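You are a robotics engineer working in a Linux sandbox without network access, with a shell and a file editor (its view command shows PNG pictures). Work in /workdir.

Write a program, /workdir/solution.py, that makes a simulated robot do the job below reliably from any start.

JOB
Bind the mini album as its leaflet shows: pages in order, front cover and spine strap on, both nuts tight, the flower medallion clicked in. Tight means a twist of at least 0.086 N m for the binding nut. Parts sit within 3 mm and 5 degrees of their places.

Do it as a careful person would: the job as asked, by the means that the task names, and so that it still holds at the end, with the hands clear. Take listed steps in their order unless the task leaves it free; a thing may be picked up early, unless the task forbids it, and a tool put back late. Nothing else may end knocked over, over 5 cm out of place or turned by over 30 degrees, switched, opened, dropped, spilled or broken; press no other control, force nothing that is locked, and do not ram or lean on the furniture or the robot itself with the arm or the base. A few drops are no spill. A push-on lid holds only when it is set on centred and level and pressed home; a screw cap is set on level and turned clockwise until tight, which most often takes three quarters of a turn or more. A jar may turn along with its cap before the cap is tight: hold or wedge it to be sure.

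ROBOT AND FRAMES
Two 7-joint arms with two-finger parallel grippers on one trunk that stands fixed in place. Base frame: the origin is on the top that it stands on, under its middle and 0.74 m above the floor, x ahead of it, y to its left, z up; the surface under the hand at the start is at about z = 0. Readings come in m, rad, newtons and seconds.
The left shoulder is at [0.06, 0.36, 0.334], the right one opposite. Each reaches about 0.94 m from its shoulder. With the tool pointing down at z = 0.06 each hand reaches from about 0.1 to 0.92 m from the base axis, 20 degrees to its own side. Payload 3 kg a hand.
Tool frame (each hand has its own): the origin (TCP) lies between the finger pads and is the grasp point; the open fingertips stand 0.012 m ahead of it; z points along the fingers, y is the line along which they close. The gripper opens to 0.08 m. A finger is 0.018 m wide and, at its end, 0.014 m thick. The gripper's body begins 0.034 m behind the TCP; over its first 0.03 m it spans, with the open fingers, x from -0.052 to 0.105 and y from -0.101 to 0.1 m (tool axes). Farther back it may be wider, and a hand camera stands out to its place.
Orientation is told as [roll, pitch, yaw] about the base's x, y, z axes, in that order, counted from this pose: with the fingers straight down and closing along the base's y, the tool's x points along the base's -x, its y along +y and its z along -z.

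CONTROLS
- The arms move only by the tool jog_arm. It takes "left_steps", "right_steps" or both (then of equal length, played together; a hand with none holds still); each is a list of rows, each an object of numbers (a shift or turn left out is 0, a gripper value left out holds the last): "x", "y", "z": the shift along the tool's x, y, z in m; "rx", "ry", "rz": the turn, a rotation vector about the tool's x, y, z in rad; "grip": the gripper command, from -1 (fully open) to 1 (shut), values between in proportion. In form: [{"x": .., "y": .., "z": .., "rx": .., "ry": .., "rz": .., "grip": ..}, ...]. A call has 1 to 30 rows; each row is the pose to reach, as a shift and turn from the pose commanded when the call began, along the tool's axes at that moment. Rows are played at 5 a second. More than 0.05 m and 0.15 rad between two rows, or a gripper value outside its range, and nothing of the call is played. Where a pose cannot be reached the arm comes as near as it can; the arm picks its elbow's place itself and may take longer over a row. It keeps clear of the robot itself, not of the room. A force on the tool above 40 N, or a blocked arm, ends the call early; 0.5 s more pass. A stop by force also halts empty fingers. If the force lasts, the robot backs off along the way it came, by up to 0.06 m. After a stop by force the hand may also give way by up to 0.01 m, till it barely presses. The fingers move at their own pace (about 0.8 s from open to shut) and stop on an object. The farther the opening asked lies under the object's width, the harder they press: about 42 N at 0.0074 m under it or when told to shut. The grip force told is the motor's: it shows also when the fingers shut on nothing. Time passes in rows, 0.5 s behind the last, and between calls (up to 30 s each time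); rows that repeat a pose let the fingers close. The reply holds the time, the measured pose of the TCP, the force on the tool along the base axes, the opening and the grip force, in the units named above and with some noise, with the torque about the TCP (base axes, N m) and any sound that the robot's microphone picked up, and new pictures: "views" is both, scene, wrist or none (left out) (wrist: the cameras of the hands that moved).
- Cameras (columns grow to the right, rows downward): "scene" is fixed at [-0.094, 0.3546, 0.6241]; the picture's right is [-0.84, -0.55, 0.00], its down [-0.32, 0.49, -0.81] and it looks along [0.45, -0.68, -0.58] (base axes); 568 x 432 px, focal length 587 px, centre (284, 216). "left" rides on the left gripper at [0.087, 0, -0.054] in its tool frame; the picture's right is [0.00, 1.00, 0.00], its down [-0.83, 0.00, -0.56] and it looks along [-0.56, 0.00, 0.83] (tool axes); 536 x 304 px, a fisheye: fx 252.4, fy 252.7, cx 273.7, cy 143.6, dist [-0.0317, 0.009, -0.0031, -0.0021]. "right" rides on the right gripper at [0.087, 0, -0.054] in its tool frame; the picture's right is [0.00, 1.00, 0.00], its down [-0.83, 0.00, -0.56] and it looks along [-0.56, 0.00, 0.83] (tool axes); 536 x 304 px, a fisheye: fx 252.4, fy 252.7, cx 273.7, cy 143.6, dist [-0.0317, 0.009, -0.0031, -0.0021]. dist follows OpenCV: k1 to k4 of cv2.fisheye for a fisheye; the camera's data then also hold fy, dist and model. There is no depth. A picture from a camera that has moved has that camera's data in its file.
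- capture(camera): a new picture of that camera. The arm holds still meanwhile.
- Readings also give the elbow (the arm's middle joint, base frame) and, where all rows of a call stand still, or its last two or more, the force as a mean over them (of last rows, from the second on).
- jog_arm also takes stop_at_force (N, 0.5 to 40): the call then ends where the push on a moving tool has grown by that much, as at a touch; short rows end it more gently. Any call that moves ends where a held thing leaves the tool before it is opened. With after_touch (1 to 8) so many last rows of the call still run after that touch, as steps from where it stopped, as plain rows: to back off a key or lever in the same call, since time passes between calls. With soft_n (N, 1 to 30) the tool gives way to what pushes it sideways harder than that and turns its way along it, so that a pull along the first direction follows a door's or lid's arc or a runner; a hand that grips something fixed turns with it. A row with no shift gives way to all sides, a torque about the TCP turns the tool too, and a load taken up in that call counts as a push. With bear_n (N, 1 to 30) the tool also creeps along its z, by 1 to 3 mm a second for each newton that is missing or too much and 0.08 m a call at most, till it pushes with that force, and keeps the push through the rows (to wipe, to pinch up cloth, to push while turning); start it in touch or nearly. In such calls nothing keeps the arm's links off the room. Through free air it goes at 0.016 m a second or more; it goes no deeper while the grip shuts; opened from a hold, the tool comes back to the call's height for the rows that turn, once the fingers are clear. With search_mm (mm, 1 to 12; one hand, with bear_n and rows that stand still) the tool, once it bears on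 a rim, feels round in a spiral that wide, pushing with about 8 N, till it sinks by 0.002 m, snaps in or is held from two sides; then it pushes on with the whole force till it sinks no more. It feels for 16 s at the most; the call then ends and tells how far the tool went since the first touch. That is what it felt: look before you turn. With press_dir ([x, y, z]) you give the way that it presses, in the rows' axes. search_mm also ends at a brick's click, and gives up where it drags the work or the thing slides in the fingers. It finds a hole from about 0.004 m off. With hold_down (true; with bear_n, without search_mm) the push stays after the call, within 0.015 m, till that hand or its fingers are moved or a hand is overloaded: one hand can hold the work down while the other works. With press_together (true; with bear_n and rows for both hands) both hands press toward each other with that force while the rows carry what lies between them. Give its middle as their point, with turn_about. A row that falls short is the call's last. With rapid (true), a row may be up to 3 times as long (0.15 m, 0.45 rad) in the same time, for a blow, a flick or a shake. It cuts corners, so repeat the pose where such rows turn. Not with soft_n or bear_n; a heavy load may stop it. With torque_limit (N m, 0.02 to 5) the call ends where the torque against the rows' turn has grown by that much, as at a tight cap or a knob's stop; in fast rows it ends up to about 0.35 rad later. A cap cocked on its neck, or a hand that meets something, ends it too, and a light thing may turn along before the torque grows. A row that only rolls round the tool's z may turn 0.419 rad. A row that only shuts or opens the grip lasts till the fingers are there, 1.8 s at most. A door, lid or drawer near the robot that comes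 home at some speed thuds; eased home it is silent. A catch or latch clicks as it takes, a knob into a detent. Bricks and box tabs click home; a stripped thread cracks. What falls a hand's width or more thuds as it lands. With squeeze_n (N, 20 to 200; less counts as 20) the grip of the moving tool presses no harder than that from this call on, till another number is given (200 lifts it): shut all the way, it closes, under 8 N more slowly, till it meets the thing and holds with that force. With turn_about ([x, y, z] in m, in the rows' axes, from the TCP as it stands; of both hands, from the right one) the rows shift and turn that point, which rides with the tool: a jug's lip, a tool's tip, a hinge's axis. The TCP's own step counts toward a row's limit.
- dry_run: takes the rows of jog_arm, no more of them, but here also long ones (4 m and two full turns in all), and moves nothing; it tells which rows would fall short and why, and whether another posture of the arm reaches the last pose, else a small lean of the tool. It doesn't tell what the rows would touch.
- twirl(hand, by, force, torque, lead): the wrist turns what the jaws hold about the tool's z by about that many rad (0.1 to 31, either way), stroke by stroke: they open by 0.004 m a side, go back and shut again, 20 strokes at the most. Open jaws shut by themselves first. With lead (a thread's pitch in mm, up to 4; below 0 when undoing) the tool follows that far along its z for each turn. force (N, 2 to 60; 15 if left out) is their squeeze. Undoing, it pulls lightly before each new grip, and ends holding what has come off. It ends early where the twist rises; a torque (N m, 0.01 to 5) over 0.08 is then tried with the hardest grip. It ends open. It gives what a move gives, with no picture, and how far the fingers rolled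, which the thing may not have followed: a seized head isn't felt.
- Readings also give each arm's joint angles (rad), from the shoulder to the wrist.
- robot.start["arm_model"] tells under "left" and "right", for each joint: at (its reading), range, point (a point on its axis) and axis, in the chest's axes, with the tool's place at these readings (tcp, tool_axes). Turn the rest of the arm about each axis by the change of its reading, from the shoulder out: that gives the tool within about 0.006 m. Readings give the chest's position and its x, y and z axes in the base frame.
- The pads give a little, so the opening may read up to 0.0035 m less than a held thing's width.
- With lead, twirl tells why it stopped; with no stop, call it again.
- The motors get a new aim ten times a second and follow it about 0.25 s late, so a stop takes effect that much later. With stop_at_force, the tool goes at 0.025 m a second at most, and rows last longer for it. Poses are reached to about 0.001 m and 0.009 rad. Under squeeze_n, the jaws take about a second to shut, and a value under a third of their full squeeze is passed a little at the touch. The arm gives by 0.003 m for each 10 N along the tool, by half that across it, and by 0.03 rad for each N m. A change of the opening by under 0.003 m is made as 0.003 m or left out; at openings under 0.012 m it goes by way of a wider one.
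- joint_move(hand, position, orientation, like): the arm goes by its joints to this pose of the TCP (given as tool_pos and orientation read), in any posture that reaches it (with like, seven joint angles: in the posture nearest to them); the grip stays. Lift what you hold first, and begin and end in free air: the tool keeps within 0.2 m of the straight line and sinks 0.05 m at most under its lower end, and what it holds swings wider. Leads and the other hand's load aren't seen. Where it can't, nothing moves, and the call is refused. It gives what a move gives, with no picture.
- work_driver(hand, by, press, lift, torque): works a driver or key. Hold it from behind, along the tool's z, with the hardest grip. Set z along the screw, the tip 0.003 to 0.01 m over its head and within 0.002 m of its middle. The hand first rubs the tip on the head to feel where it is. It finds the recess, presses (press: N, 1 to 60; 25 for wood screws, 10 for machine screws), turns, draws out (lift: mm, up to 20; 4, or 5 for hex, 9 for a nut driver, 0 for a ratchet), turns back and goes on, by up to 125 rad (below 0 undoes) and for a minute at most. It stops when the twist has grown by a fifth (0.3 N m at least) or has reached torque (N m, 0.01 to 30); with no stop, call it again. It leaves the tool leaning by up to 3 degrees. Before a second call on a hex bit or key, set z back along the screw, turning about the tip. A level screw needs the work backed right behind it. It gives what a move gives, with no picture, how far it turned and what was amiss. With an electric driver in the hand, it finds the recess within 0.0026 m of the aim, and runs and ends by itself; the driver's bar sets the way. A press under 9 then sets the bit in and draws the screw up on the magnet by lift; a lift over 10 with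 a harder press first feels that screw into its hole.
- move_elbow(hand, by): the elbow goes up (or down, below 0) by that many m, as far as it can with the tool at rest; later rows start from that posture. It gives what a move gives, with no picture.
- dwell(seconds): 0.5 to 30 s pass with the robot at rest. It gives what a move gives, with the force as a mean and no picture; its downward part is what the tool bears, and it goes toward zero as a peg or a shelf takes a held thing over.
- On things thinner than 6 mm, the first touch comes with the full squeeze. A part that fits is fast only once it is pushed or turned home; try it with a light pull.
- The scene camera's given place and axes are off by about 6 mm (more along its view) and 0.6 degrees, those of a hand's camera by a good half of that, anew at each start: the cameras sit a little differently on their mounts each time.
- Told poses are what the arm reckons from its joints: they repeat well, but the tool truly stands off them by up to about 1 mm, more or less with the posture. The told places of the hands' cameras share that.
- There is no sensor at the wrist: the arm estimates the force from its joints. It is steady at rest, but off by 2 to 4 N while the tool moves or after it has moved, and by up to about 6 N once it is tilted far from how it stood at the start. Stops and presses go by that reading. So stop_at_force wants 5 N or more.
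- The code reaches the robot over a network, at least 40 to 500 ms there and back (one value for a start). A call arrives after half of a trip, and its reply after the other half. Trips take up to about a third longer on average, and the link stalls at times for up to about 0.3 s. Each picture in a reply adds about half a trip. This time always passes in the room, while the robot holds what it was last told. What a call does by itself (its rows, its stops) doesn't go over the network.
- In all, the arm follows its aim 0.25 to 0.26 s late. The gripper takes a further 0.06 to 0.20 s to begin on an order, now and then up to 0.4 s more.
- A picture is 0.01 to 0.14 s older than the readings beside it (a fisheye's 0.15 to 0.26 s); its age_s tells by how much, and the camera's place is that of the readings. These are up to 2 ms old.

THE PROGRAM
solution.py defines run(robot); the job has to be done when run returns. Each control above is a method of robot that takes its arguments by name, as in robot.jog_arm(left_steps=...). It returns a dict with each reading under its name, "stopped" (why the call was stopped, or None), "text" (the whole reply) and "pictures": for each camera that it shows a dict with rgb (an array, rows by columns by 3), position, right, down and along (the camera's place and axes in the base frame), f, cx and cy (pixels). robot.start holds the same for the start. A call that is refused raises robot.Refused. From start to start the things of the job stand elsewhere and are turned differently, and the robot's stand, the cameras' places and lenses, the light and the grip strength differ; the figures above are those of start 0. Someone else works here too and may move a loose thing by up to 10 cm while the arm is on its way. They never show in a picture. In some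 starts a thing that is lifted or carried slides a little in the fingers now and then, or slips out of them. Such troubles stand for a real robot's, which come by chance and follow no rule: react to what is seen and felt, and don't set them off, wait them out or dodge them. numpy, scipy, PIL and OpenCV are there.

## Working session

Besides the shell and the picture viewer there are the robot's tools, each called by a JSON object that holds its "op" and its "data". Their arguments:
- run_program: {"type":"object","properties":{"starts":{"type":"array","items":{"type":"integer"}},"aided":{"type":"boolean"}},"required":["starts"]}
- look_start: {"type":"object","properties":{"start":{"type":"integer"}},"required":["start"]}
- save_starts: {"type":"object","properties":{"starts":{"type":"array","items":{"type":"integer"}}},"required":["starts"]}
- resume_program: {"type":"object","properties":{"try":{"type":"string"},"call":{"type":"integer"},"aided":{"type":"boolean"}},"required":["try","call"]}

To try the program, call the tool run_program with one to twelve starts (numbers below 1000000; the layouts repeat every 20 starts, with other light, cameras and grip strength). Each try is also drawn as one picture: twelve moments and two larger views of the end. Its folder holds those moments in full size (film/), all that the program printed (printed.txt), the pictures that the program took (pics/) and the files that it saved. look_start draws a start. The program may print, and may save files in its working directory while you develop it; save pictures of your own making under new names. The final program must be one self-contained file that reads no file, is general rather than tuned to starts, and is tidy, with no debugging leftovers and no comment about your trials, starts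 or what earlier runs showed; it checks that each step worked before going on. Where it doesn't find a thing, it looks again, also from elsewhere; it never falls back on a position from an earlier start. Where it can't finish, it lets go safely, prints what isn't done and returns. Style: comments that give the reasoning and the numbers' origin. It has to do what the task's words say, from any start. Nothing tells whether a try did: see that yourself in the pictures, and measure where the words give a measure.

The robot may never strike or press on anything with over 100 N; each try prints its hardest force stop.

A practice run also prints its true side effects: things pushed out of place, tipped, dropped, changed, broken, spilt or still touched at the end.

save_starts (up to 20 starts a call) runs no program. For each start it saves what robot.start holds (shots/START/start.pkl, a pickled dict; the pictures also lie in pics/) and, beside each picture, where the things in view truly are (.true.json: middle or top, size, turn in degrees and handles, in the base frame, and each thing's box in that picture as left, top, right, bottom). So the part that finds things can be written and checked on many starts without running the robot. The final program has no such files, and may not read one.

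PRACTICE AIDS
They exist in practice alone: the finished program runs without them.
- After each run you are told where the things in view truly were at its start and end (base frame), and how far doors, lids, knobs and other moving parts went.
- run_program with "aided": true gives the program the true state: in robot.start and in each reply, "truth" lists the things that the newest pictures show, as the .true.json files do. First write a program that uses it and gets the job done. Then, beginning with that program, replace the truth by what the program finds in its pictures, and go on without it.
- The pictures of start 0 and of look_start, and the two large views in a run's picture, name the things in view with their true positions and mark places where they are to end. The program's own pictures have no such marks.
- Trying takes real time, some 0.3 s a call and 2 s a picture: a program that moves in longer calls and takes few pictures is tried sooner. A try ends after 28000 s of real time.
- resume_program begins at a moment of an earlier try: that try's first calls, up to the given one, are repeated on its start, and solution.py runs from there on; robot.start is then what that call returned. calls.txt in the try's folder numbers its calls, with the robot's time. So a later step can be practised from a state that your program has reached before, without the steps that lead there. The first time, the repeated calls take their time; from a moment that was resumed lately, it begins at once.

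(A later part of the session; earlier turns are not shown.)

```bash
cd /workdir && cat s/b_view.py s/c_shapes.py s/c_tkit.py
```

```text
# ------------------------------------------------------------------------------------ pictures

CAMERA = np.array([-0.087, 0, 0.054])  # its place on the hand, from the robot's data sheet


class View:
    """A picture of a hand camera (fisheye), with the geometry to measure in it."""

    def __init__(self, picture, hand_pose, mount):
        # The camera's place follows from the hand's reading, so that seeing and moving share
        # their errors.
        self.hand = frame(hand_pose)
        self.told = Rotation.from_matrix(np.array([picture["right"], picture["down"], picture["along"]]).T)
        self.focal = np.array([picture["f"], picture["fy"]])
        self.centre = np.array([picture["cx"], picture["cy"]])
        self.distortion = np.r_[picture["dist"][::-1], 1]
        self.remount(mount)
        # On a logarithmic scale a shadow only adds a constant; the 12 keeps the grain of dark
        # pixels small. The grey top fills most of any picture and gives the colour cast.
        shades = np.log(picture["rgb"].astype(np.float32) + 12)
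        tints = (shades - shades.mean(2, keepdims=True))[(picture["rgb"].min(2) > 40)
                                                         & (picture["rgb"].max(2) < 240)][::7]
        cast = np.zeros(3, np.float32)
        for radius in (0.25, 0.15, 0.1, 0.06, 0.06):
            near = np.linalg.norm(tints - cast, axis=1) < radius
            cast = np.median(tints[near], axis=0) if near.any() else cast
        self.shades = shades - cast

    def remount(self, mount):
        """Correct the camera's nominal pose by a shift on the hand and a turn about its own axes."""
        self.place = apply(self.hand, CAMERA + mount[:3])
        self.axes = (self.told * Rotation.from_rotvec(mount[3:])).as_matrix()

    def project(self, points):
        local = (points - self.place) @ self.axes
        sideways = np.hypot(local[..., 0], local[..., 1]) + 1e-12
        angle = np.arctan2(sideways, local[..., 2])
        scale = angle * np.polyval(self.distortion, np.minimum(angle, 1.3) ** 2) / sideways
        return local[..., :2] * scale[..., None] * self.focal + self.centre

    def sample(self, points):
        """Log colours at a two-dimensional array of points, and which of them are in view."""
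        pixels = self.project(points).astype(np.float32)
        height, width = self.shades.shape[:2]
        seen = (pixels > 1).all(-1) & (pixels[..., 0] < width - 2) & (pixels[..., 1] < height - 2)
        seen &= np.linalg.norm((pixels - self.centre) / self.focal, axis=-1) < 0.98  # image circle
        return cv2.remap(self.shades, pixels, None, cv2.INTER_CUBIC, borderMode=cv2.BORDER_REPLICATE), seen


FIXED = 1e-5  # the spread of an unknown that is not to change


def solve(residuals, spread):
    """Robust least squares. Residuals come in standard deviations; `spread` is how far each
    unknown is expected to be from zero."""
    spread = np.asarray(spread, float)
    x = np.zeros(len(spread))
    for turn in range(8):
        miss = residuals(x)
        slopes = np.array([residuals(x + d) - miss for d in np.eye(len(x)) * 1e-6]).T / 1e-6
        tolerance = max(2.0, np.median(np.abs(miss)) * 0.7 ** turn * 3)
        weights = 1 / (1 + (miss / tolerance) ** 2)
        normal = slopes.T @ (weights[:, None] * slopes) + np.diag(spread ** -2)
        x -= np.linalg.solve(normal, slopes.T @ (weights * miss) + x / spread ** 2)
    return x


def line(start, end, count, normal, weight=1.0):
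    """Edge features (x, y, z, normal x, normal y, weight) along a straight edge, in mm."""
    return [(*(np.add(start, np.subtract(end, start) * t)), 0, *normal, weight)
            for t in (np.arange(count) + 0.5) / count]


def circle(x, y, radius, count, weight=1.0, z=0):
    angles = np.arange(count) * 2 * np.pi / count
    return [(x + radius * c, y + radius * s, z, c, s, weight) for c, s in zip(np.cos(angles), np.sin(angles))]


def outline(x, y, along, across, weight):
    return (line((-x, y), (x, y), along, (0, 1), weight) + line((-x, -y), (x, -y), along, (0, -1), weight)
            + line((x, -y), (x, y), across, (1, 0), weight) + line((-x, -y), (-x, y), across, (-1, 0), weight))


class Shape:
    """What a part shows on its top face: spots (motifs, holes) and edges, in mm from its middle.

    A spot is (x, y, radius, +1 if lighter than its ground or -1 if darker, weight).
    """

    def __init__(self, spots, edges):
        self.spots = np.array(spots, float).reshape(-1, 5) * [MM, MM, MM, 1, 1]
        self.edges = np.array(edges, float).reshape(-1, 6) * [MM, MM, MM, 1, 1, 1]

    def find_spots(self, view, pose):
        """Where the spots' centres appear, in the part's frame, and which were found."""
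        steps = np.linspace(-1.8, 1.8, 25)
        patch = np.dstack([*np.meshgrid(steps, steps), np.zeros((25, 25))]).reshape(-1, 3)
        reach = np.linalg.norm(patch, axis=1)
        centres = np.c_[self.spots[:, :2], np.zeros(len(self.spots))]
        for _ in range(2):
            points = centres[:, None] + patch * self.spots[:, 2, None, None]
            shades, seen = view.sample(apply(pose, points))
            grey = np.exp(shades).mean(2)
            ring = (reach > 1.35) & (reach < 1.8)
            # The ground is a slope, as the hand's own soft shadow often crosses the part.
            terms = np.c_[patch[:, :2], np.ones(len(patch))]
            ground = np.linalg.lstsq(terms[ring], np.log(grey[:, ring]).T, rcond=None)[0].T @ terms.T
            signal = (grey / np.exp(ground) - 1) * self.spots[:, 3, None]
            peak = np.percentile(signal[:, reach < 1.2], 92, axis=1)
            mass = np.clip(signal - 0.3 * peak[:, None], 0, None) * (reach < 1.4)
            centres = (mass[..., None] * points).sum(1) / (mass.sum(1)[:, None] + 1e-12)
        found = seen.all(1) & (peak > 0.02) & (peak > 1.5 * np.median(np.abs(signal[:, ring]), axis=1))
        return centres, found

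    def find_edges(self, view, pose, reach):
        """Where the edges appear, within `reach` along their normals, and which were found."""
        normals = np.c_[self.edges[:, 3:5], np.zeros(len(self.edges))]
        tangents = np.cross([0, 0, 1], normals)
        steps = np.linspace(-1, 1, 41) * (reach + MM)
        points = self.edges[:, None, :3] + normals[:, None] * steps[:, None]
        strips = [view.sample(apply(pose, points + tangents[:, None] * t * MM)) for t in (-0.7, 0, 0.7)]
        colours = np.mean([np.exp(shades) for shades, _ in strips], axis=0)
        slope = np.linalg.norm(np.gradient(colours, axis=1), axis=2) / colours.mean((1, 2))[:, None]
        slope = cv2.GaussianBlur(slope, (0, 1), 0.25 * MM / (steps[1] - steps[0]))
        crest = (slope > np.roll(slope, 1, 1)) & (slope >= np.roll(slope, -1, 1))
        crest[:, [0, -1]] = False
        merit = slope * crest * np.exp(-(steps / reach) ** 2)
        rows, best = np.arange(len(slope)), merit.argmax(1).clip(1, 39)
        before, top, after = (slope[rows, best + k] for k in (-1, 0, 1))
        shift = steps[best] + (steps[1] - steps[0]) * (after - before) / (4 * top - 2 * before - 2 * after + 1e-12)
        found = strips[1][1].all(1) & crest[rows, best] & (top / (steps[1] - steps[0]) * MM > 0.06)
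        return self.edges[:, :3] + normals * shift[:, None], found

    def matches(self, view, pose, reach=1.5 * MM):
        """Each feature found as: model point, its pixel, and the weighted pixel direction in
        which it counts. Also the share of all features that lie where the pose puts them."""
        points, pixels, ways, good = [], [], [], []
        if len(self.spots):
            seen_at, found = self.find_spots(view, pose)
            model = np.c_[self.spots[:, :2], np.zeros(len(found))]
            for way in np.eye(2):
                points.append(model[found])
                pixels.append(view.project(apply(pose, seen_at[found])))
                ways.append(way * self.spots[found, 4:])
            good.append(found & (self.slack(view, pose, model, seen_at) < 1))
        seen_at, found = self.find_edges(view, pose, reach)
        model, along = self.edges[:, :3], np.c_[-self.edges[:, 4], self.edges[:, 3], 0 * found] * MM
        tangent = view.project(apply(pose, model + along)) - view.project(apply(pose, model))
        across = tangent[:, ::-1] * [1, -1] / np.linalg.norm(tangent, axis=1)[:, None]
        points.append(model[found])
        pixels.append(view.project(apply(pose, seen_at[found])))
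        ways.append((across * self.edges[:, 5:])[found])
        good.append(found & (self.slack(view, pose, model, seen_at) < 1))
        return np.vstack(points), np.vstack(pixels), np.vstack(ways), np.concatenate(good).mean()

    @staticmethod
    def slack(view, pose, model, seen_at):
        """Misfit in units of what counts as a match: 0.6 mm or 0.8 pixels, whichever is more."""
        pixels = np.linalg.norm(view.project(apply(pose, model)) - view.project(apply(pose, seen_at)), axis=1)
        return np.minimum(pixels / 0.8, np.linalg.norm(model - seen_at, axis=1) / (0.6 * MM))

    def fit(self, views, pose, spread):
        """The pose that fits the views best, near the given one, and the share that matches.

        `spread` tells how far off the given pose may be: in the part's x, y, z, yaw, pitch, roll.
        """
        change = np.zeros(6)
        for reach in (3 * MM, 1.5 * MM, MM):
            found = [self.matches(view, pose @ frame(change), reach) for view in views]
            if sum(len(f[0]) for f in found) < 6:
                return pose, 0.0
            change = solve(lambda x: misfit(views, found, pose @ frame(x)), spread)
        pose = pose @ frame(change)
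        return pose, min(self.matches(view, pose, MM)[3] for view in views)

    def best_fit(self, views, guesses, spread):
        """The best of the fits from several guesses, as a fit only finds what is within 3 mm."""
        best = guesses[0], 0.0
        for guess in guesses:
            pose, share = self.fit(views, guess, spread)
            if share > best[1] + 0.1:  # the likelier guesses come first
                best = pose, share
            if best[1] > 0.85:
                break
        return best

    def triangulate(self, sightings, spread):
        """The one pose that explains several sightings (view, pose), and its share."""
        views, found = zip(*((view, self.matches(view, pose)) for view, pose in sightings))
        pose = sightings[0][1]
        return self.fit(views, pose @ frame(solve(lambda x: misfit(views, found, pose @ frame(x)), spread)), spread)


class GlassFace(Shape):
    """A disc of glass in a brass rim: on each ray from its middle, the edge is where the picture
    first turns yellow. That holds even when the disc leans."""

    def find_edges(self, view, pose, reach):
        normals = np.c_[self.edges[:, 3:5], np.zeros(len(self.edges))]
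        steps = np.linspace(-9, 7, 49) * MM
        shades, seen = view.sample(apply(pose, self.edges[:, None, :3] + normals[:, None] * steps[:, None]))
        yellow = cv2.GaussianBlur(shades[..., 1] - shades[..., 2], (0, 1), 1.0)
        yellow -= np.median(yellow[:, :8])
        peak = np.minimum(yellow.max(1), 0.5)
        yellow -= 0.5 * peak[:, None]
        rows, first = np.arange(len(yellow)), (yellow > 0).argmax(1)
        before, after = yellow[rows, first - 1], yellow[rows, first]
        shift = steps[first] - (steps[1] - steps[0]) * after / (after - before + 1e-9)
        return self.edges[:, :3] + normals * shift[:, None], seen.all(1) & (peak > 0.2) & (first > 0)


def misfit(views, found, pose):
    """Residuals of matched features; a good one is placed to about 0.25 pixels."""
    return np.concatenate([((view.project(apply(pose, points)) - pixels) * ways).sum(1) / 0.25
                           for view, (points, pixels, ways, _) in zip(views, found)])


# ----------------------------------------------------------------------------------------- kit
# Sizes and colours were measured on the kit. A card's frame has x along its length and y toward
# its spine; every part's origin lies in the middle of its top face.

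POSTS = np.array([[32, 21, 0], [-32, 21, 0]]) * MM  # on the back cover; also the cards' holes
POST_TIP = 0.024
SOCKET = np.array([0, -8, 0]) * MM  # the medallion's hole in the front cover
# Log ratios of red to green and of green to blue, with the grey top as neutral.
TINTS = {"red": (0.76, -0.06), "green": (-0.32, 0.28), "yellow": (0.24, 0.76),
         "purple": (0.32, -0.47), "navy": (-0.11, -0.22)}


def box(x, y0, y1, band=0):
    """Points of a rectangle, in mm; with `band`, of a strip that wide around it instead."""
    grid = np.mgrid[-x - band:x + band + 0.1, y0 - band:y1 + band + 0.1].reshape(2, -1).T
    outside = np.maximum(np.abs(grid[:, 0]) - x, np.maximum(y0 - grid[:, 1], grid[:, 1] - y1))
    return grid[outside > 1.5] if band else grid


def ring(inner, outer):
    grid = np.mgrid[-outer:outer + 0.1:0.5, -outer:outer + 0.1:0.5].reshape(2, -1).T
    return grid[(np.hypot(*grid.T) >= inner) & (np.hypot(*grid.T) <= outer)]


@dataclass(eq=False)
class Part:
    name: str
    width: float  # between the fingers
    thickness: float
    rest: float  # height of its top where the kit presents it
    seat: float  # and in the finished album
    period: float  # the turn after which it looks the same; 0 if it is round
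    shape: Shape  # for measuring it
    template: list  # for finding it: (cue, weight, points in mm)
    least: float  # merit (template score plus share of matched features) that tells it from other things

    @property
    def opening(self):
        """Of the fingers as they go round it: 7 mm to spare on each side."""
        return self.width + 0.014


def card(name, colour, motif, phase, thickness, seat):
    """A page or cover, printed with a staggered 12.5 mm lattice of light (+1) or dark motifs."""
    grid = np.array([(12.5 * row, 6.25 * (row % 2) + 12.5 * column)
                     for row in range(-3, 4) for column in range(-3, 3)]) + phase
    grid = grid[(grid[:, 1] > -23) & (grid[:, 1] < (8 if colour else 19))]
    if colour == "navy":  # no motifs in the medallion's ring
        grid = grid[np.hypot(grid[:, 0], grid[:, 1] + 8) > 21]
    spots = [(x, y, 3.2, motif, 1) for x, y in grid]
    # Edges and holes have depth, which shifts them in a slanted view; they count little.
    edges = outline(50, 29, 5, 3, 0.03)
    template = [("dots", 0.5 * motif, grid), ("dots", -0.5 * motif, np.r_[grid + [6, 0], grid - [6, 0]])]
    if colour:  # the colour ends at the plain spine; the card waits on rails 0.016 high
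        spots += [(x, 21, 2.8, -1, 0.03) for x in (-32, 32)]
        edges += line((-50, 12.5), (50, 12.5), 4, (0, 1), 0.03)
        template += [(colour, 0.7, box(48, -27, 10)), (colour, -0.7, box(50, -29, 12.5, 8))]
    else:
        template += [("pale", 0.6, box(46, -25, 25, 3.5)), ("pale", -0.6, box(50, -29, 29, 6))]
    rest = 0.016 + thickness if colour else seat
    return Part(name, 0.058, thickness, rest, seat, 2 * np.pi, Shape(spots, edges), template, 1.55)


BACK = card("back cover", None, -1, (0.4, 4.0), 0.0027, 0.0027)
CARDS = [  # in the order of the leaflet's steps 2 to 6
    card("red page", "red", 1, (0.55, -0.3), 0.0024, 0.0051),
    card("green page", "green", 1, (-0.9, -0.3), 0.0024, 0.0075),
    card("yellow page", "yellow", -1, (-0.9, -0.3), 0.0024, 0.0099),
    card("purple page", "purple", 1, (0.55, -0.3), 0.0024, 0.0123),
    card("front cover", "navy", 1, (-0.9, -0.3), 0.003, 0.0153)]
FRONT = CARDS[-1]
STRAP = Part("spine strap", 0.008, 0.002, 0.018, 0.0173, np.pi,
             Shape([(x, 0, 3, -1, 1) for x in (-32, 32)], outline(45, 6.5, 8, 1, 0.3)),
             [("brass", 0.7, box(43, -5, 5)), ("brass", -0.8, box(45, -6.5, 6.5, 6)),
              ("dark", 0.5, np.r_[ring(0, 1.5) + [32, 0], ring(0, 1.5) - [32, 0]])], 1.6)
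NUT = Part("binding nut", 0.016, 0.012, 0.020, 0.0293, 0,
           Shape([(0, 0, 2.6, -1, 1)], circle(0, 0, 7.7, 12, 0.2, z=-1)),  # its top is chamfered
           [("brass", 0.7, ring(3.5, 7)), ("brass", -0.8, ring(11, 14)), ("dark", 0.5, ring(0, 1.5))], 1.7)
MEDALLION = Part("flower medallion", 0.026, 0.0106, 0.0236, 0.0236, 0,  # its top is the rim's
                 GlassFace([], circle(0, 0, 10.8, 32)),
                 [("gilt", 0.8, ring(11, 14)), ("gilt", -0.8, ring(0, 7)), ("gilt", -0.2, ring(17, 20)),
                  ("face", 0.6, ring(0, 7)), ("face", -0.4, ring(11.5, 14))], 1.3)

# What shows clearly of a part between the fingers, where that is not all of its top.
IN_HAND = {NUT: Shape([(0, 0, 2.6, -1, 1)], circle(0, 0, 2.6, 8, 0.1)),
           STRAP: Shape([], line((-45, -6), (-45, 6), 6, (1, 0)) + circle(-32, 0, 3, 8, 0.5)
                        + line((-44, 6.5), (-22, 6.5), 2, (0, 1)) + line((-44, -6.5), (-22, -6.5), 2, (0, 1)))}


def cues(view, middle, half, z, cell):
    """Maps of what tells parts apart, seen from above on the plane at height z."""
    xs, ys = (np.arange(m - h, m + h, cell) for m, h in zip(middle, half))
    points = np.dstack([*np.meshgrid(xs, ys, indexing="ij"), np.full((len(xs), len(ys)), z)])
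    shades, seen = view.sample(points)

    def blur(image, size):
        return cv2.GaussianBlur(image, (0, 0), size * MM / cell)

    def ramp(value, span):
        return np.clip(value / span, 0, 1)

    light, tint = shades.mean(2), -np.diff(shades, axis=2)
    red, yellow = tint[..., 0], tint[..., 1]
    smooth, dots = blur(tint, 2), blur(light, 1.5) - blur(light, 4.5)
    maps = {name: np.exp(-((smooth - colour) ** 2).sum(2) / (0.45 * np.hypot(*colour)) ** 2)
            for name, colour in TINTS.items()}
    maps["dots"] = np.clip(dots / (2.5 * blur(np.abs(dots), 10) + 0.01), -1, 1)
    maps["pale"] = ramp(light - blur(light, 25) + yellow, 0.25)
    # Brass is yellow, or white where it mirrors a lamp.
    glare = ramp(light - blur(light, 12) - 0.1, 0.15) * ramp(0.2 - np.abs(red), 0.1)
    maps["brass"] = np.maximum(ramp(yellow - 0.22, 0.25) * (red > -0.05), glare)
    maps["gilt"] = ramp(yellow - 0.1, 0.4)
    maps["dark"] = np.clip((blur(light, 3.5) - blur(light, 1)) / 0.2, -1, 1)
    maps["face"] = ramp(red - np.abs(yellow - 0.05) + 0.1, 0.15)  # pink flowers on grey
    return points, {name: (image * seen).astype(np.float32) for name, image in maps.items()}


def sweep(view, part, middle, half, z):
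    """Level poses at which the part's template suits the picture: (score, pose), best first."""
    cell = 2 if part.width > 0.03 else 1  # mm
    points, maps = cues(view, middle, half, z, cell * MM)
    size = int(max(np.abs(spots).max() for _, _, spots in part.template) * 1.2 / cell) + 2
    peaks = []
    for yaw in np.arange(0, max(part.period, 0.01), 0.04 * cell):
        kernels = {cue: np.zeros((2 * size + 1, 2 * size + 1), np.float32) for cue, _, _ in part.template}
        for cue, weight, spots in part.template:
            cells = np.round(spots @ frame([0, 0, 0, yaw])[:2, :2].T / cell).astype(int) + size
            np.add.at(kernels[cue], tuple(cells.T), weight / len(spots))
        score = sum(cv2.filter2D(maps[cue], -1, kernel, borderType=cv2.BORDER_CONSTANT)
                    for cue, kernel in kernels.items())
        tops = np.argwhere((score == cv2.dilate(score, np.ones((5, 5)))) & (score > part.least - 1))
        peaks += [(score[i, j], np.r_[points[i, j], yaw]) for i, j in tops]
    kept = []
    for score, pose in sorted(peaks, key=lambda peak: -peak[0])[:300]:
        if all(gap(pose, other) > 8 * MM or abs(wrap(pose[3] - other[3])) > 0.4 for _, other in kept):
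            kept.append((score, pose))
    return [(score, frame(pose)) for score, pose in kept[:4] if score > kept[0][0] - 0.4]


def posts_stand(view, pose):
    """Whether the back cover's posts are on the side where this pose puts them."""
    def contrast(feet):
        shafts = apply(pose, feet[:, None] + np.outer(np.linspace(0.003, 0.019, 9), [0, 0, 1]))
        shades = view.sample(shafts)[0]
        return np.mean(shades[..., 0] - 2 * shades[..., 2])  # darker and yellower than the card
    return contrast(POSTS) > contrast(-POSTS)


def holes_show(view, pose):
    """How much less blue a card's holes are than its spine, be they empty or filled with brass.

    Half a turn on, the card's print looks much the same; the holes tell which way it lies.
    """
    inside, around = (view.sample(apply(pose, POSTS[:, None] + np.pad(ring(*radii) * MM, [(0, 0), (0, 1)])))[0]
                      for radii in ((0, 2), (5, 7)))
    return np.clip(np.median(around[..., 2], axis=1) - inside[..., 2].mean(1), 0, 0.5).min()


def on_posts(view, pose):
    """Whether both posts stand out of a card's holes.

    Brass has a log ratio of red to blue that is 0.6 above the spine's. The spine is sampled where
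    the posts' mirror images would be.
    """
    def brass(heights):
        shades = view.sample(apply(pose, POSTS[:, None] + np.outer(heights, [0, 0, 1])))[0]
        return np.mean(shades[..., 0] - shades[..., 2], axis=1)
    heights = np.linspace(0.004, POST_TIP - pose[2, 3] - MM, 6)
    return np.all(brass(heights) - brass(-heights - 0.004) > 0.3)


def locate(view, part, middle, half, z, allowance=0):
    """Where the part may lie within `half` of `middle`: (merit, pose), best first."""
    # Only a card is large enough to show its height in one picture, and the medallion its tilt.
    rise, tilt = (0.004, 0.05) if part.width > 0.03 else (FIXED, 0.3 if part is MEDALLION else FIXED)
    spread = [0.005, 0.005, rise, 0.1 if part.period else FIXED, tilt, tilt]
    found = []
    for score, guess in sweep(view, part, middle, half, z):
        pose, share = part.shape.fit([view], guess, spread)
        merit = score + share + allowance + (holes_show(view, pose) if part in CARDS else 0)
        if share > 0.4 and merit > part.least and (part is not BACK or posts_stand(view, pose)):
            found.append((merit, pose))
    return sorted(found, key=lambda lead: -lead[0])
```

```bash
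cd /workdir && cat s/d_motion.py s/f_find.py
```

```text
# ---------------------------------------------------------------------------------------- arms

TOOL_AXES = np.diag([-1.0, 1.0, -1.0])  # the tool's axes at yaw = pitch = roll = 0
CARRY_Z = 0.065  # a held part clears the tallest kit part (0.035) and has little way to fall
LOW_Z = 0.135  # up to here the upper arm does not lean far back
HIGH_Z = 0.17  # fingertips clear the glue brush (0.122) of the kit next door
WALL_Y = -0.535  # the nearest that the side wall comes; the hand spans 0.1, the elbow 0.095
TIPS = 0.012  # the fingertips stand this far ahead of the TCP
TOUCH = 8  # N; the force reading is off by up to 4 N in motion
# Shares of the safety margins. A plan keeps all of them, so that it still holds when things have
# shifted by some millimetres.
AMPLE, SCANT = 1.0, 0.25
# Lowest corners of the camera and of the gripper's body, from the robot's data sheet; the body's
# rounded front counts as 0.01 less.
BODY = np.array([[-0.105, 0, 0.042], [-0.05, 0.05, 0.04], [-0.05, -0.05, 0.04],
                 [0, 0.1, 0.034], [0, -0.1, 0.034], [0.042, 0, 0.034]])


class Arm:
    """One arm: its kinematics, routes that the robot has checked, and moves to given poses."""

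    def __init__(self, robot, side):
        self.robot, self.side, self.reading = robot, side, robot.start
        model = robot.start["arm_model"][side]
        chest = np.array(robot.start["chest position"])
        self.zero, self.limits = np.array(model["at"]), np.array(model["range"])
        self.axes, self.pivots = np.array(model["axis"]), np.array(model["point"]) + chest
        self.tcp, self.tool = np.array(model["tcp"]) + chest, np.array(model["tool_axes"]).T
        self.base = self.pivots[0, :2]
        self.row = None  # frame of the leftmost card on the rails, once it has been seen
        self.load = None  # the part in the fingers
        self.pose = self.unwind(self.measured())  # the commanded pose, which rows start from

    def read(self, name):
        return self.reading[f"{self.side}_{name}"]

    def measured(self):
        return np.r_[self.read("tool_pos"), self.read("orientation")[::-1]]

    # ----- what the arm can do

    def wrist_roll(self, pose):
        """Joint 7 for this pose, with the elbow upright and the tool about vertical."""
        away = pose[:2] - self.base
        return self.axes[0, 2] * (np.arctan2(away[1], away[0]) - pose[3])

    def unwind(self, pose):
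        """The same pose with the one yaw, of those a full turn apart, that suits joint 7."""
        pose = np.array(pose, float)
        off = self.wrist_roll(pose) - self.limits[6].mean()
        pose[3] += self.axes[0, 2] * (off - wrap(off))
        return pose

    def forward(self, joints):
        """TCP, tool axes, and each joint's axis and pivot at these joint angles."""
        turns = Rotation.from_rotvec(self.axes * (joints - self.zero)[:, None]).as_matrix()
        turn, shift, axes, pivots = np.eye(3), np.zeros(3), [], []
        for axis, pivot, own in zip(self.axes, self.pivots, turns):
            axes.append(turn @ axis)
            pivots.append(turn @ pivot + shift)
            shift, turn = turn @ (pivot - own @ pivot) + shift, turn @ own
        return turn @ self.tcp + shift, turn @ self.tool, np.array(axes), np.array(pivots)

    def posture(self, pose):
        """Joint angles for this pose with the elbow upright (joint 3 at zero), or None."""
        roll = self.wrist_roll(pose)
        joints = np.array([roll + self.axes[0, 2] * pose[3], 0.3, 0, 2.0, 0, 1.0, roll])
        wanted, free = frame(pose)[:3, :3] @ TOOL_AXES, [0, 1, 3, 4, 5, 6]
        for _ in range(25):
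            tcp, tool, axes, pivots = self.forward(joints)
            miss = np.r_[pose[:3] - tcp, Rotation.from_matrix(wanted @ tool.T).as_rotvec()]
            if np.linalg.norm(miss) < 2 * MM:
                return joints
            jacobian = np.c_[np.cross(axes, tcp - pivots), axes].T[:, free]
            step = np.linalg.solve(jacobian.T @ jacobian + 1e-4 * np.eye(6), jacobian.T @ miss)
            joints[free] += step * min(1, 0.5 / np.abs(step).max())
        return None

    def at_ease(self, pose, spare):
        """Whether no joint is near its end, where the elbow would swing out, blind to the room;
        nor the elbow near straight, nor the wrist near flipping over."""
        joints = self.posture(pose)
        if joints is None:
            return False
        room = np.minimum(joints - self.limits[:, 0], self.limits[:, 1] - joints)
        return (room.min() > 0.06 * spare and room[6] > 0.15 + 0.1 * spare
                and joints[3] > 0.5 + 0.1 * spare and abs(joints[4]) < 2.1 - 0.15 * spare)

    def has_room(self, pose, spare):
        """Whether the hand keeps clear of the robot, of the posts' tips and of the tall things."""
        body, wrist = apply(frame(pose), BODY), apply(frame(pose), [0, 0, 0.27])
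        other, margin = self.base * [1, -1], 0.005 * spare
        # The radii round the mast and the arms' bases are those at which the robot refuses a move.
        pillars = [([wrist], other, 0.205), ([pose], (0, 0), 0.105)]
        if pose[2] < HIGH_Z:
            pillars += [(body, (0, 0), 0.035), (body, self.base, 0.11), (body, other, 0.11)]
        if body[:, 2].min() < 0.02 + margin or any(gap(point, centre) < radius + margin
                                                   for points, centre, radius in pillars for point in points):
            return False
        if self.row is None:
            return True
        # The leaflet leans away from 0.074 beyond the cards' middles, by 27 degrees. The glue
        # brush stands from 0.1 left of the row.
        x, y, _ = apply(np.linalg.inv(self.row), body).T + margin
        z = body[:, 2]
        return bool(np.all((x < 0.065 + 0.5 * z) & ((y < 0.09) | (x < 0.008) | (z > 0.135))))

    def can(self, first, *others, spare=SCANT):
        """Whether the hand can take the first pose, and go on from it to each of the others."""
        shift = self.unwind(first) - first
        return all(self.has_room(pose, spare) and self.at_ease(pose + shift, spare) for pose in (first, *others))

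    # ----- moves

    def rows(self, poses):
        """Rows for jog_arm; a turn keeps growing beyond half a turn instead of flipping."""
        axes = frame(self.pose)[:3, :3] @ TOOL_AXES
        rows, last = [], np.zeros(3)
        for pose in poses:
            turn = Rotation.from_matrix(axes.T @ frame(pose)[:3, :3] @ TOOL_AXES).as_rotvec()
            other = turn * (1 - 2 * np.pi / max(np.linalg.norm(turn), 1e-9))
            last = min(turn, other, key=lambda t: np.linalg.norm(t - last))
            values = np.r_[axes.T @ (pose[:3] - self.pose[:3]), last]
            rows.append(dict(zip(("x", "y", "z", "rx", "ry", "rz"), map(float, values))))
        return rows

    def drive(self, control, goal, **arguments):
        """Call a control that moves the hand; returns whether it got to the goal without a stop."""
        self.reading = control(**arguments)
        # A press may leave the tool some millimetres short of its aim, but never sideways.
        done = not self.reading["stopped"] and gap(self.measured(), goal) < 6 * MM
        done = done and abs(self.measured()[2] - goal[2]) < 15 * MM
        self.pose = np.array(goal, float) if done else self.unwind(self.measured())
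        return done

    def jog(self, poses, openings=(), **options):
        """Play up to 30 poses, the first ones with these openings (None keeps the last)."""
        rows = self.rows(poses)
        for row, opening in zip(rows, openings):
            if opening is not None:
                row["grip"] = float(np.clip(1 - 2 * opening / 0.08, -1, 1))
        return self.drive(self.robot.jog_arm, poses[-1], **{self.side + "_steps": rows}, **options)

    def move(self, *goals, step=0.04, opening=None, **options):
        """Straight moves through the goals, in rows of at most `step` and 0.13 rad."""
        poses, last = [], self.pose
        for goal in goals:
            change = np.array(goal) - last
            count = int(np.ceil(max(np.linalg.norm(change[:3]) / step, np.linalg.norm(change[3:]) / 0.13)))
            poses += [last + change * (i + 1) / count for i in range(count)]
            last = np.array(goal, float)
        poses.append(last)
        return all(self.jog(poses[i:i + 30], [opening], **options) for i in range(0, len(poses), 30))

    # ----- routes

    def clear(self, poses):
        """The robot's own word on whether it can follow these poses without meeting itself."""
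        try:
            reply = self.robot.dry_run(**{self.side + "_steps": self.rows(poses)})
        except self.robot.Refused:
            return False
        return "fall short" not in reply["text"]

    def ways(self, goal, z):
        """Ways to the goal: up to z, across and down. They differ in where the hand turns, and in
        how far they bulge away from the mast and from the arm's own base."""
        a, b = at_height(self.pose, max(self.pose[2], z)), at_height(goal, max(goal[2], z))
        for wide, bulge, (begin, end) in product((0, 0.05, 0.11), (0, 0.06), ((0.5, 1), (0.25, 0.75), (0.25, 0.5))):
            # The hand is 0.2 m wide, so it turns on the part of the way that is farther from the
            # leaflets, which stand beyond the pages.
            if a[0] < b[0]:
                begin, end = 1 - end, 1 - begin
            radius = min(0.33, gap(a, self.base), gap(b, self.base)) + wide
            way = [a]
            for part in (0.25, 0.5, 0.75):
                place = a[:3] + part * (b[:3] - a[:3])
                place[0] += np.clip(0.27 - place[0], 0, bulge)  # never up to the pages
                away = place[:2] - self.base
                place[:2] = self.base + away * max(1, radius / np.linalg.norm(away))
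                share = np.clip((part - begin) / (end - begin), 0, 1)
                way.append(np.r_[place, a[3:] + share * (b[3:] - a[3:])])
            yield way + [b, goal]

    def arrive(self, done):
        if not done:
            raise Trouble(f"the {self.side} hand stopped on its way ({self.reading['stopped']})")
        return True

    def glide(self, goal, opening):
        """Go by rows, as low as may be."""
        for way in self.ways(goal, np.clip(max(self.pose[2], goal[2]), CARRY_Z, HIGH_Z)):
            if self.can(*way[:0:-1]) and self.clear(way):
                return self.arrive(self.move(*way, opening=opening))
        return False

    def sweeps_clear(self, first, last):
        """Whether the arm has room as its joints go straight from one posture to another.

        Neither hand nor elbow may bulge toward the wall, and the hand has to stay about upright.
        """
        poses, elbows = [], []
        for joints in np.linspace(first, last, 12):
            tcp, tool, _, pivots = self.forward(joints)
            poses.append(np.r_[tcp, Rotation.from_matrix(tool @ TOOL_AXES).as_euler("ZYX")])
            elbows.append(pivots[3, 1])
        _, y, z, _, pitch, roll = np.transpose(poses)
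        limits = ((y, WALL_Y + 0.15, 0.02), (np.array(elbows), WALL_Y + 0.115, 0.005), (z, CARRY_Z, 0.005),
                  (-np.hypot(pitch, roll), 0, 0.2))
        return (all(values.min() > min(least, values[0], values[-1]) - slack for values, least, slack in limits)
                and all(self.has_room(pose, 0) for pose in poses[1:]))

    def gates(self, pose, heights):
        """Where a swing may begin or end: at a high pose itself, else over it at one of these
        heights. There the hand is best level, and 0.32 from the base, where it can be."""
        if pose[2] > LOW_Z:
            gates = [pose, at_height(pose, pose[2] + 0.06)]
        else:
            away = pose[:2] - self.base
            outer = np.r_[self.base + away * max(1, 0.32 / np.linalg.norm(away)), pose[2:]]
            gates = [at_height(gate, max(z, pose[2])) for gate in (np.r_[outer[:4], 0, 0], outer, pose) for z in heights]
        return [gate for gate in gates if self.can(gate, (gate + pose) / 2)]

    def swing(self, goal, opening):
        """Go by the joints, which sets the elbow upright. The last stretch is left to rows, as low
        down the wrist is nearly straight and the robot may choose quite another posture."""
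        ends = self.gates(goal, (HIGH_Z, LOW_Z))
        for start in self.gates(self.pose, (0.105, LOW_Z)) if ends else ():
            self.arrive(self.move(start))
            for end in ends:
                joints = self.posture(end)
                if self.sweeps_clear(self.read("joint angles"), joints):
                    with suppress(self.robot.Refused):
                        self.arrive(self.drive(self.robot.joint_move, end, hand=self.side, position=end[:3].tolist(),
                                               orientation=wrap(end[:2:-1]).tolist(), like=joints.tolist()))
                        return self.arrive(self.move(goal, opening=opening))
        return False

    def drifted(self):
        return abs(self.read("joint angles")[2]) > 0.5

    def travel(self, goal, opening=None):
        """Go to a pose by a checked route; returns False if there is none.

        Under rows joint 3 drifts, near the mast and wherever the upper arm passes the vertical.
        Then the wrist runs into its ends, and when the hand rises the elbow goes toward the wall.
        """
        goal = self.unwind(goal)
        if self.drifted():
            self.drive(self.robot.move_elbow, self.pose, hand=self.side, by=0.3)
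        reset = self.drifted() and self.load is None and gap(self.pose, goal) > 0.1
        high = max(self.pose[2], goal[2]) > LOW_Z
        routes = (self.swing, self.glide) if reset or high else (self.glide, self.swing)
        return self.can(goal) and any(route(goal, opening) for route in routes)

    def park(self):
        """Out of the other arm's way: high up, straight ahead of the own shoulder."""
        home = np.r_[0.40, self.base[1], 0.5, 0, 0, 0]
        return np.linalg.norm(self.pose - home) < 0.01 or self.travel(home)

# ------------------------------------------------------------------------------ finding things

LOOSE = [0.005, 0.005, 0.004, 0.1, 0.02, 0.02]  # how far off a card's first sighting may be
FLAT = [0.005, 0.005, 0.0003, 0.1, 0.002, 0.002]  # the same for one that is known to lie flat
# Hand poses (x, y, z, yaw, pitch) from which the left camera covers the top before the robot.
LEFT_VIEWS = [(0.30, 0.06, 0.2, 0, 0.5), (0.35, 0, 0.18, 0, 0.15), (0.35, -0.25, 0.18, 0, 0.15),
              (0.29, -0.27, 0.2, 0, 0.5), (0.28, -0.1, 0.2, 0, 0.5), (0.29, -0.15, 0.19, -1.5, 0.2),
              (0.22, -0.12, 0.19, -2.7, 0.2)]
# The right camera's are counted from the y of the rightmost card, as a wall may stand beyond it.
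RIGHT_VIEWS = [(0.33, 0.06, 0.2, 0, 0.5), (0.35, 0.16, 0.18, 0, 0.15), (0.33, 0.28, 0.19, 0, 0.35),
               (0.3, 0.3, 0.19, 1.4, 0.2)]


def hover(pose):
    return at_height(pose, max(CARRY_Z, pose[2] + 0.04))


class Lookout:
    """Both hands, and what their cameras have found."""

    def __init__(self, robot):
        self.robot = robot
        self.leads = {}  # for each loose part: where it may lie, likeliest first
        self.hands = self.left, self.right = [Hand(robot, side, self.leads) for side in ("left", "right")]
        self.album = None  # the album's frame, on the table
        self.top = BACK  # the card that lies uppermost on it
        self.bound = 0  # how many nuts are tight; they go on in the order of POSTS
        self.boards = []  # points on the kit's boards
        self.views = []
        self.viewpoints = {self.left: LEFT_VIEWS}

    def reach(self, hand, pose, opening=None):
        """Bring a hand to a pose, with the other one parked; returns whether there is a way."""
        other = self.right if hand is self.left else self.left
        return hand.can(pose) and other.park() and hand.travel(pose, opening)

    def go(self, hand, pose, opening=None):
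        if not self.reach(hand, pose, opening):
            raise Trouble(f"the {hand.side} hand has no way to {np.round(pose[:4], 2).tolist()}")

    def look_round(self, hand, poses):
        for pose in poses:
            if self.reach(hand, np.r_[pose, 0], 0.08):
                yield hand.look()

    @staticmethod
    def scan(views, part, z):
        """Sightings of a part in wide views: (merit, view, pose), best first."""
        return sorted(((merit, view, pose) for view in views
                       for merit, pose in locate(view, part, (0.3, view.place[1]), (0.24, 0.3), z)),
                      key=lambda sighting: -sighting[0])

    def first_look(self, hand):
        """Look round with one hand, and calibrate its camera on the cards that it sees."""
        views, sightings = list(self.look_round(hand, self.viewpoints[hand])), {}
        for part in [BACK] + CARDS:
            seen = [(view, pose) for merit, view, pose in self.scan(views, part, part.rest) if merit > 1.8]
            seen = [(view, pose) for view, pose in seen
                    if apart(pose, seen[0][1]) < 0.011 and abs(turn_between(pose, seen[0][1])) < 0.1]
            if seen:
                sightings[part] = seen
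        if not sightings:
            raise Trouble(f"the {hand.side} camera sees no card")
        hand.calibrate(sightings)
        for view in views:
            view.remount(hand.mount)
        self.views += views
        for part, ((view, pose), *_) in sightings.items():
            self.leads.setdefault(part, [part.shape.fit([view], pose, LOOSE)[0]])

    def survey(self):
        for hand in self.hands:
            hand.park()
        self.first_look(self.left)
        row = sorted((self.leads[part][0] for part in CARDS if part in self.leads), key=lambda pose: pose[1, 3])
        if not row:
            raise Trouble("the pages are not to be found")
        for hand in self.hands:
            hand.row = row[-1]
        self.viewpoints[self.right] = np.add(RIGHT_VIEWS, [0, row[0][1, 3], 0, 0, 0])
        self.first_look(self.right)
        back = next(chain(self.leads.pop(BACK, []), self.search(BACK, self.left.row[:2, 3])), None)
        if back is None:
            raise Trouble("the back cover is not to be found")
        self.album = level(back, 0)
        for part in (STRAP, MEDALLION, NUT):
            leads = []
            for _, _, pose in self.scan(self.views, part, part.rest):
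                if all(apart(pose, other) > 0.012 for other in leads):
                    leads.append(pose)
            self.leads[part] = leads[:4]
        self.boards = [pose[:3, 3] for part, leads in self.leads.items() for pose in leads[:1 + (part is NUT)]]

    def views_round(self, place):
        """New pictures from all viewpoints, those nearest to the place first."""
        for hand in self.hands:
            yield from self.look_round(hand, sorted(self.viewpoints[hand], key=lambda pose: gap(pose, place)))

    def search(self, part, near):
        """Look for a part again, on the top or where the kit presents it; yields what may be it."""
        for view in self.views_round(near):
            seen = [sighting for z in (part.thickness, part.rest) for sighting in self.scan([view], part, z)]
            poses = [pose for _, _, pose in sorted(seen, key=lambda sighting: -sighting[0])]
            yield from [pose for pose in poses if self.is_loose(part, pose)][:2]

    def is_loose(self, part, pose):
        return part is not NUT or all(gap(pose[:2, 3], apply(self.album, post)) > 0.012
                                      for post in POSTS[:self.bound])

    def sight(self, view, part, lead):
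        """The likeliest sighting of the part around a lead, or None."""
        # On the album the strap shows no dark holes, as the posts fill them.
        allowance = 0.4 * (part is STRAP and apart(lead, self.album) < 0.03)
        for z in (lead[2, 3], part.thickness, part.rest):
            # Of two nuts, the one at the lead counts for more than the clearer one.
            found = [(merit - 4 * apart(pose, lead) + 0.5 * (part is NUT and apart(pose, lead) < 0.012), pose)
                     for merit, pose in locate(view, part, lead[:2, 3], (0.15, 0.15), z, allowance)
                     if self.is_loose(part, pose)]
            if found:
                pose = max(found, key=lambda sighting: sighting[0])[1]
                if part.period < 4:  # of the yaws at which it looks the same, keep the lead's
                    turn = turn_between(pose, lead)
                    pose = pose @ frame([0, 0, 0, np.round(turn / part.period) * part.period if part.period else turn])
                return pose
        return None

    def sightings(self, hand, over, part, lead):
        """Close sightings (view, pose) of a part: from over it, from beside it, from higher up."""
        for shift in ((0, 0, 0), (0, 0.05, 0), (0, -0.05, 0), (0, 0, 0.05)):
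            if self.reach(hand, np.r_[apply(frame(over[:4]), shift), over[3:]], part.opening):
                view = hand.look()
                pose = self.sight(view, part, lead)
                if pose is not None:
                    lead = pose
                    yield view, pose

    @staticmethod
    def measure(part, sightings):
        """A small part's pose from two sightings, or None if they do not show that part."""
        turn = 0.1 if part.period else FIXED
        tilts = {MEDALLION: [0.3, 0.3], STRAP: [0.1, FIXED]}.get(part, [FIXED, FIXED])
        pose, share = part.shape.triangulate(sightings, [0.01, 0.01, 0.01, turn, *tilts])
        if len(sightings) < 2 or share < 0.5 or not part.thickness - 0.004 < pose[2, 3] < 0.05:
            return None
        if tilt_of(pose) > 0.13:
            return pose
        # That it lies level is surer than the small tilt which two pictures tell.
        views = [view for view, _ in sightings]
        return part.shape.fit(views, level(pose, pose[2, 3]), [0.002, 0.002, 0.002, turn, FIXED, FIXED])[0]

    def look_at_album(self, hand, yaw):
        """A close picture of the whole album, from beside it if a long load would hide it."""
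        sides = (0.09, -0.09) if hand.load and hand.load.period else (0, 0.05, -0.05)
        for turn, side, ahead in product((0, -0.6, 0.6, -1.2, 1.2), sides, (0.02, 0)):
            stand = apply(frame(np.r_[self.album[:3, 3], yaw + turn]), [ahead, side, CARRY_Z])
            if self.reach(hand, np.r_[stand, yaw + turn, 0, 0]):
                return hand.look()
        raise Trouble("the album cannot be looked at")

    def see_album(self, view):
        """Measure the album by its top card."""
        last = level(self.album, self.top.seat)
        found = locate(view, self.top, last[:2, 3], (0.16, 0.16), self.top.seat)
        # Once the strap hides its holes, the cover looks much the same half a turn on.
        guesses = [level(pose, self.top.seat) for _, pose in found if abs(turn_between(last, pose)) < np.pi / 2]
        pose, share = self.top.shape.best_fit([view], guesses + [last], FLAT)
        if share < 0.5:
            raise Trouble("the album is not where it was")
        self.album = level(pose, 0)

    def find_album(self, hand, yaw):
        """Look at the album, and again from the right place if it has been moved."""
        for _ in range(3):
            last, view = self.album, self.look_at_album(hand, yaw)
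            self.see_album(view)
            if apart(last, self.album) < 0.02:
                return view
        raise Trouble("the album keeps moving")

    def search_album(self):
        """Look for the album where it was, then all round. A fallen part may hide it."""
        for hand in sorted(self.hands, key=lambda hand: hand.pose[2]):  # the one at work first
            with suppress(Trouble):
                self.find_album(hand, 0)
                return
        for view in self.views_round(self.album[:2, 3]):
            with suppress(Trouble):
                self.see_album(view)
                return
```

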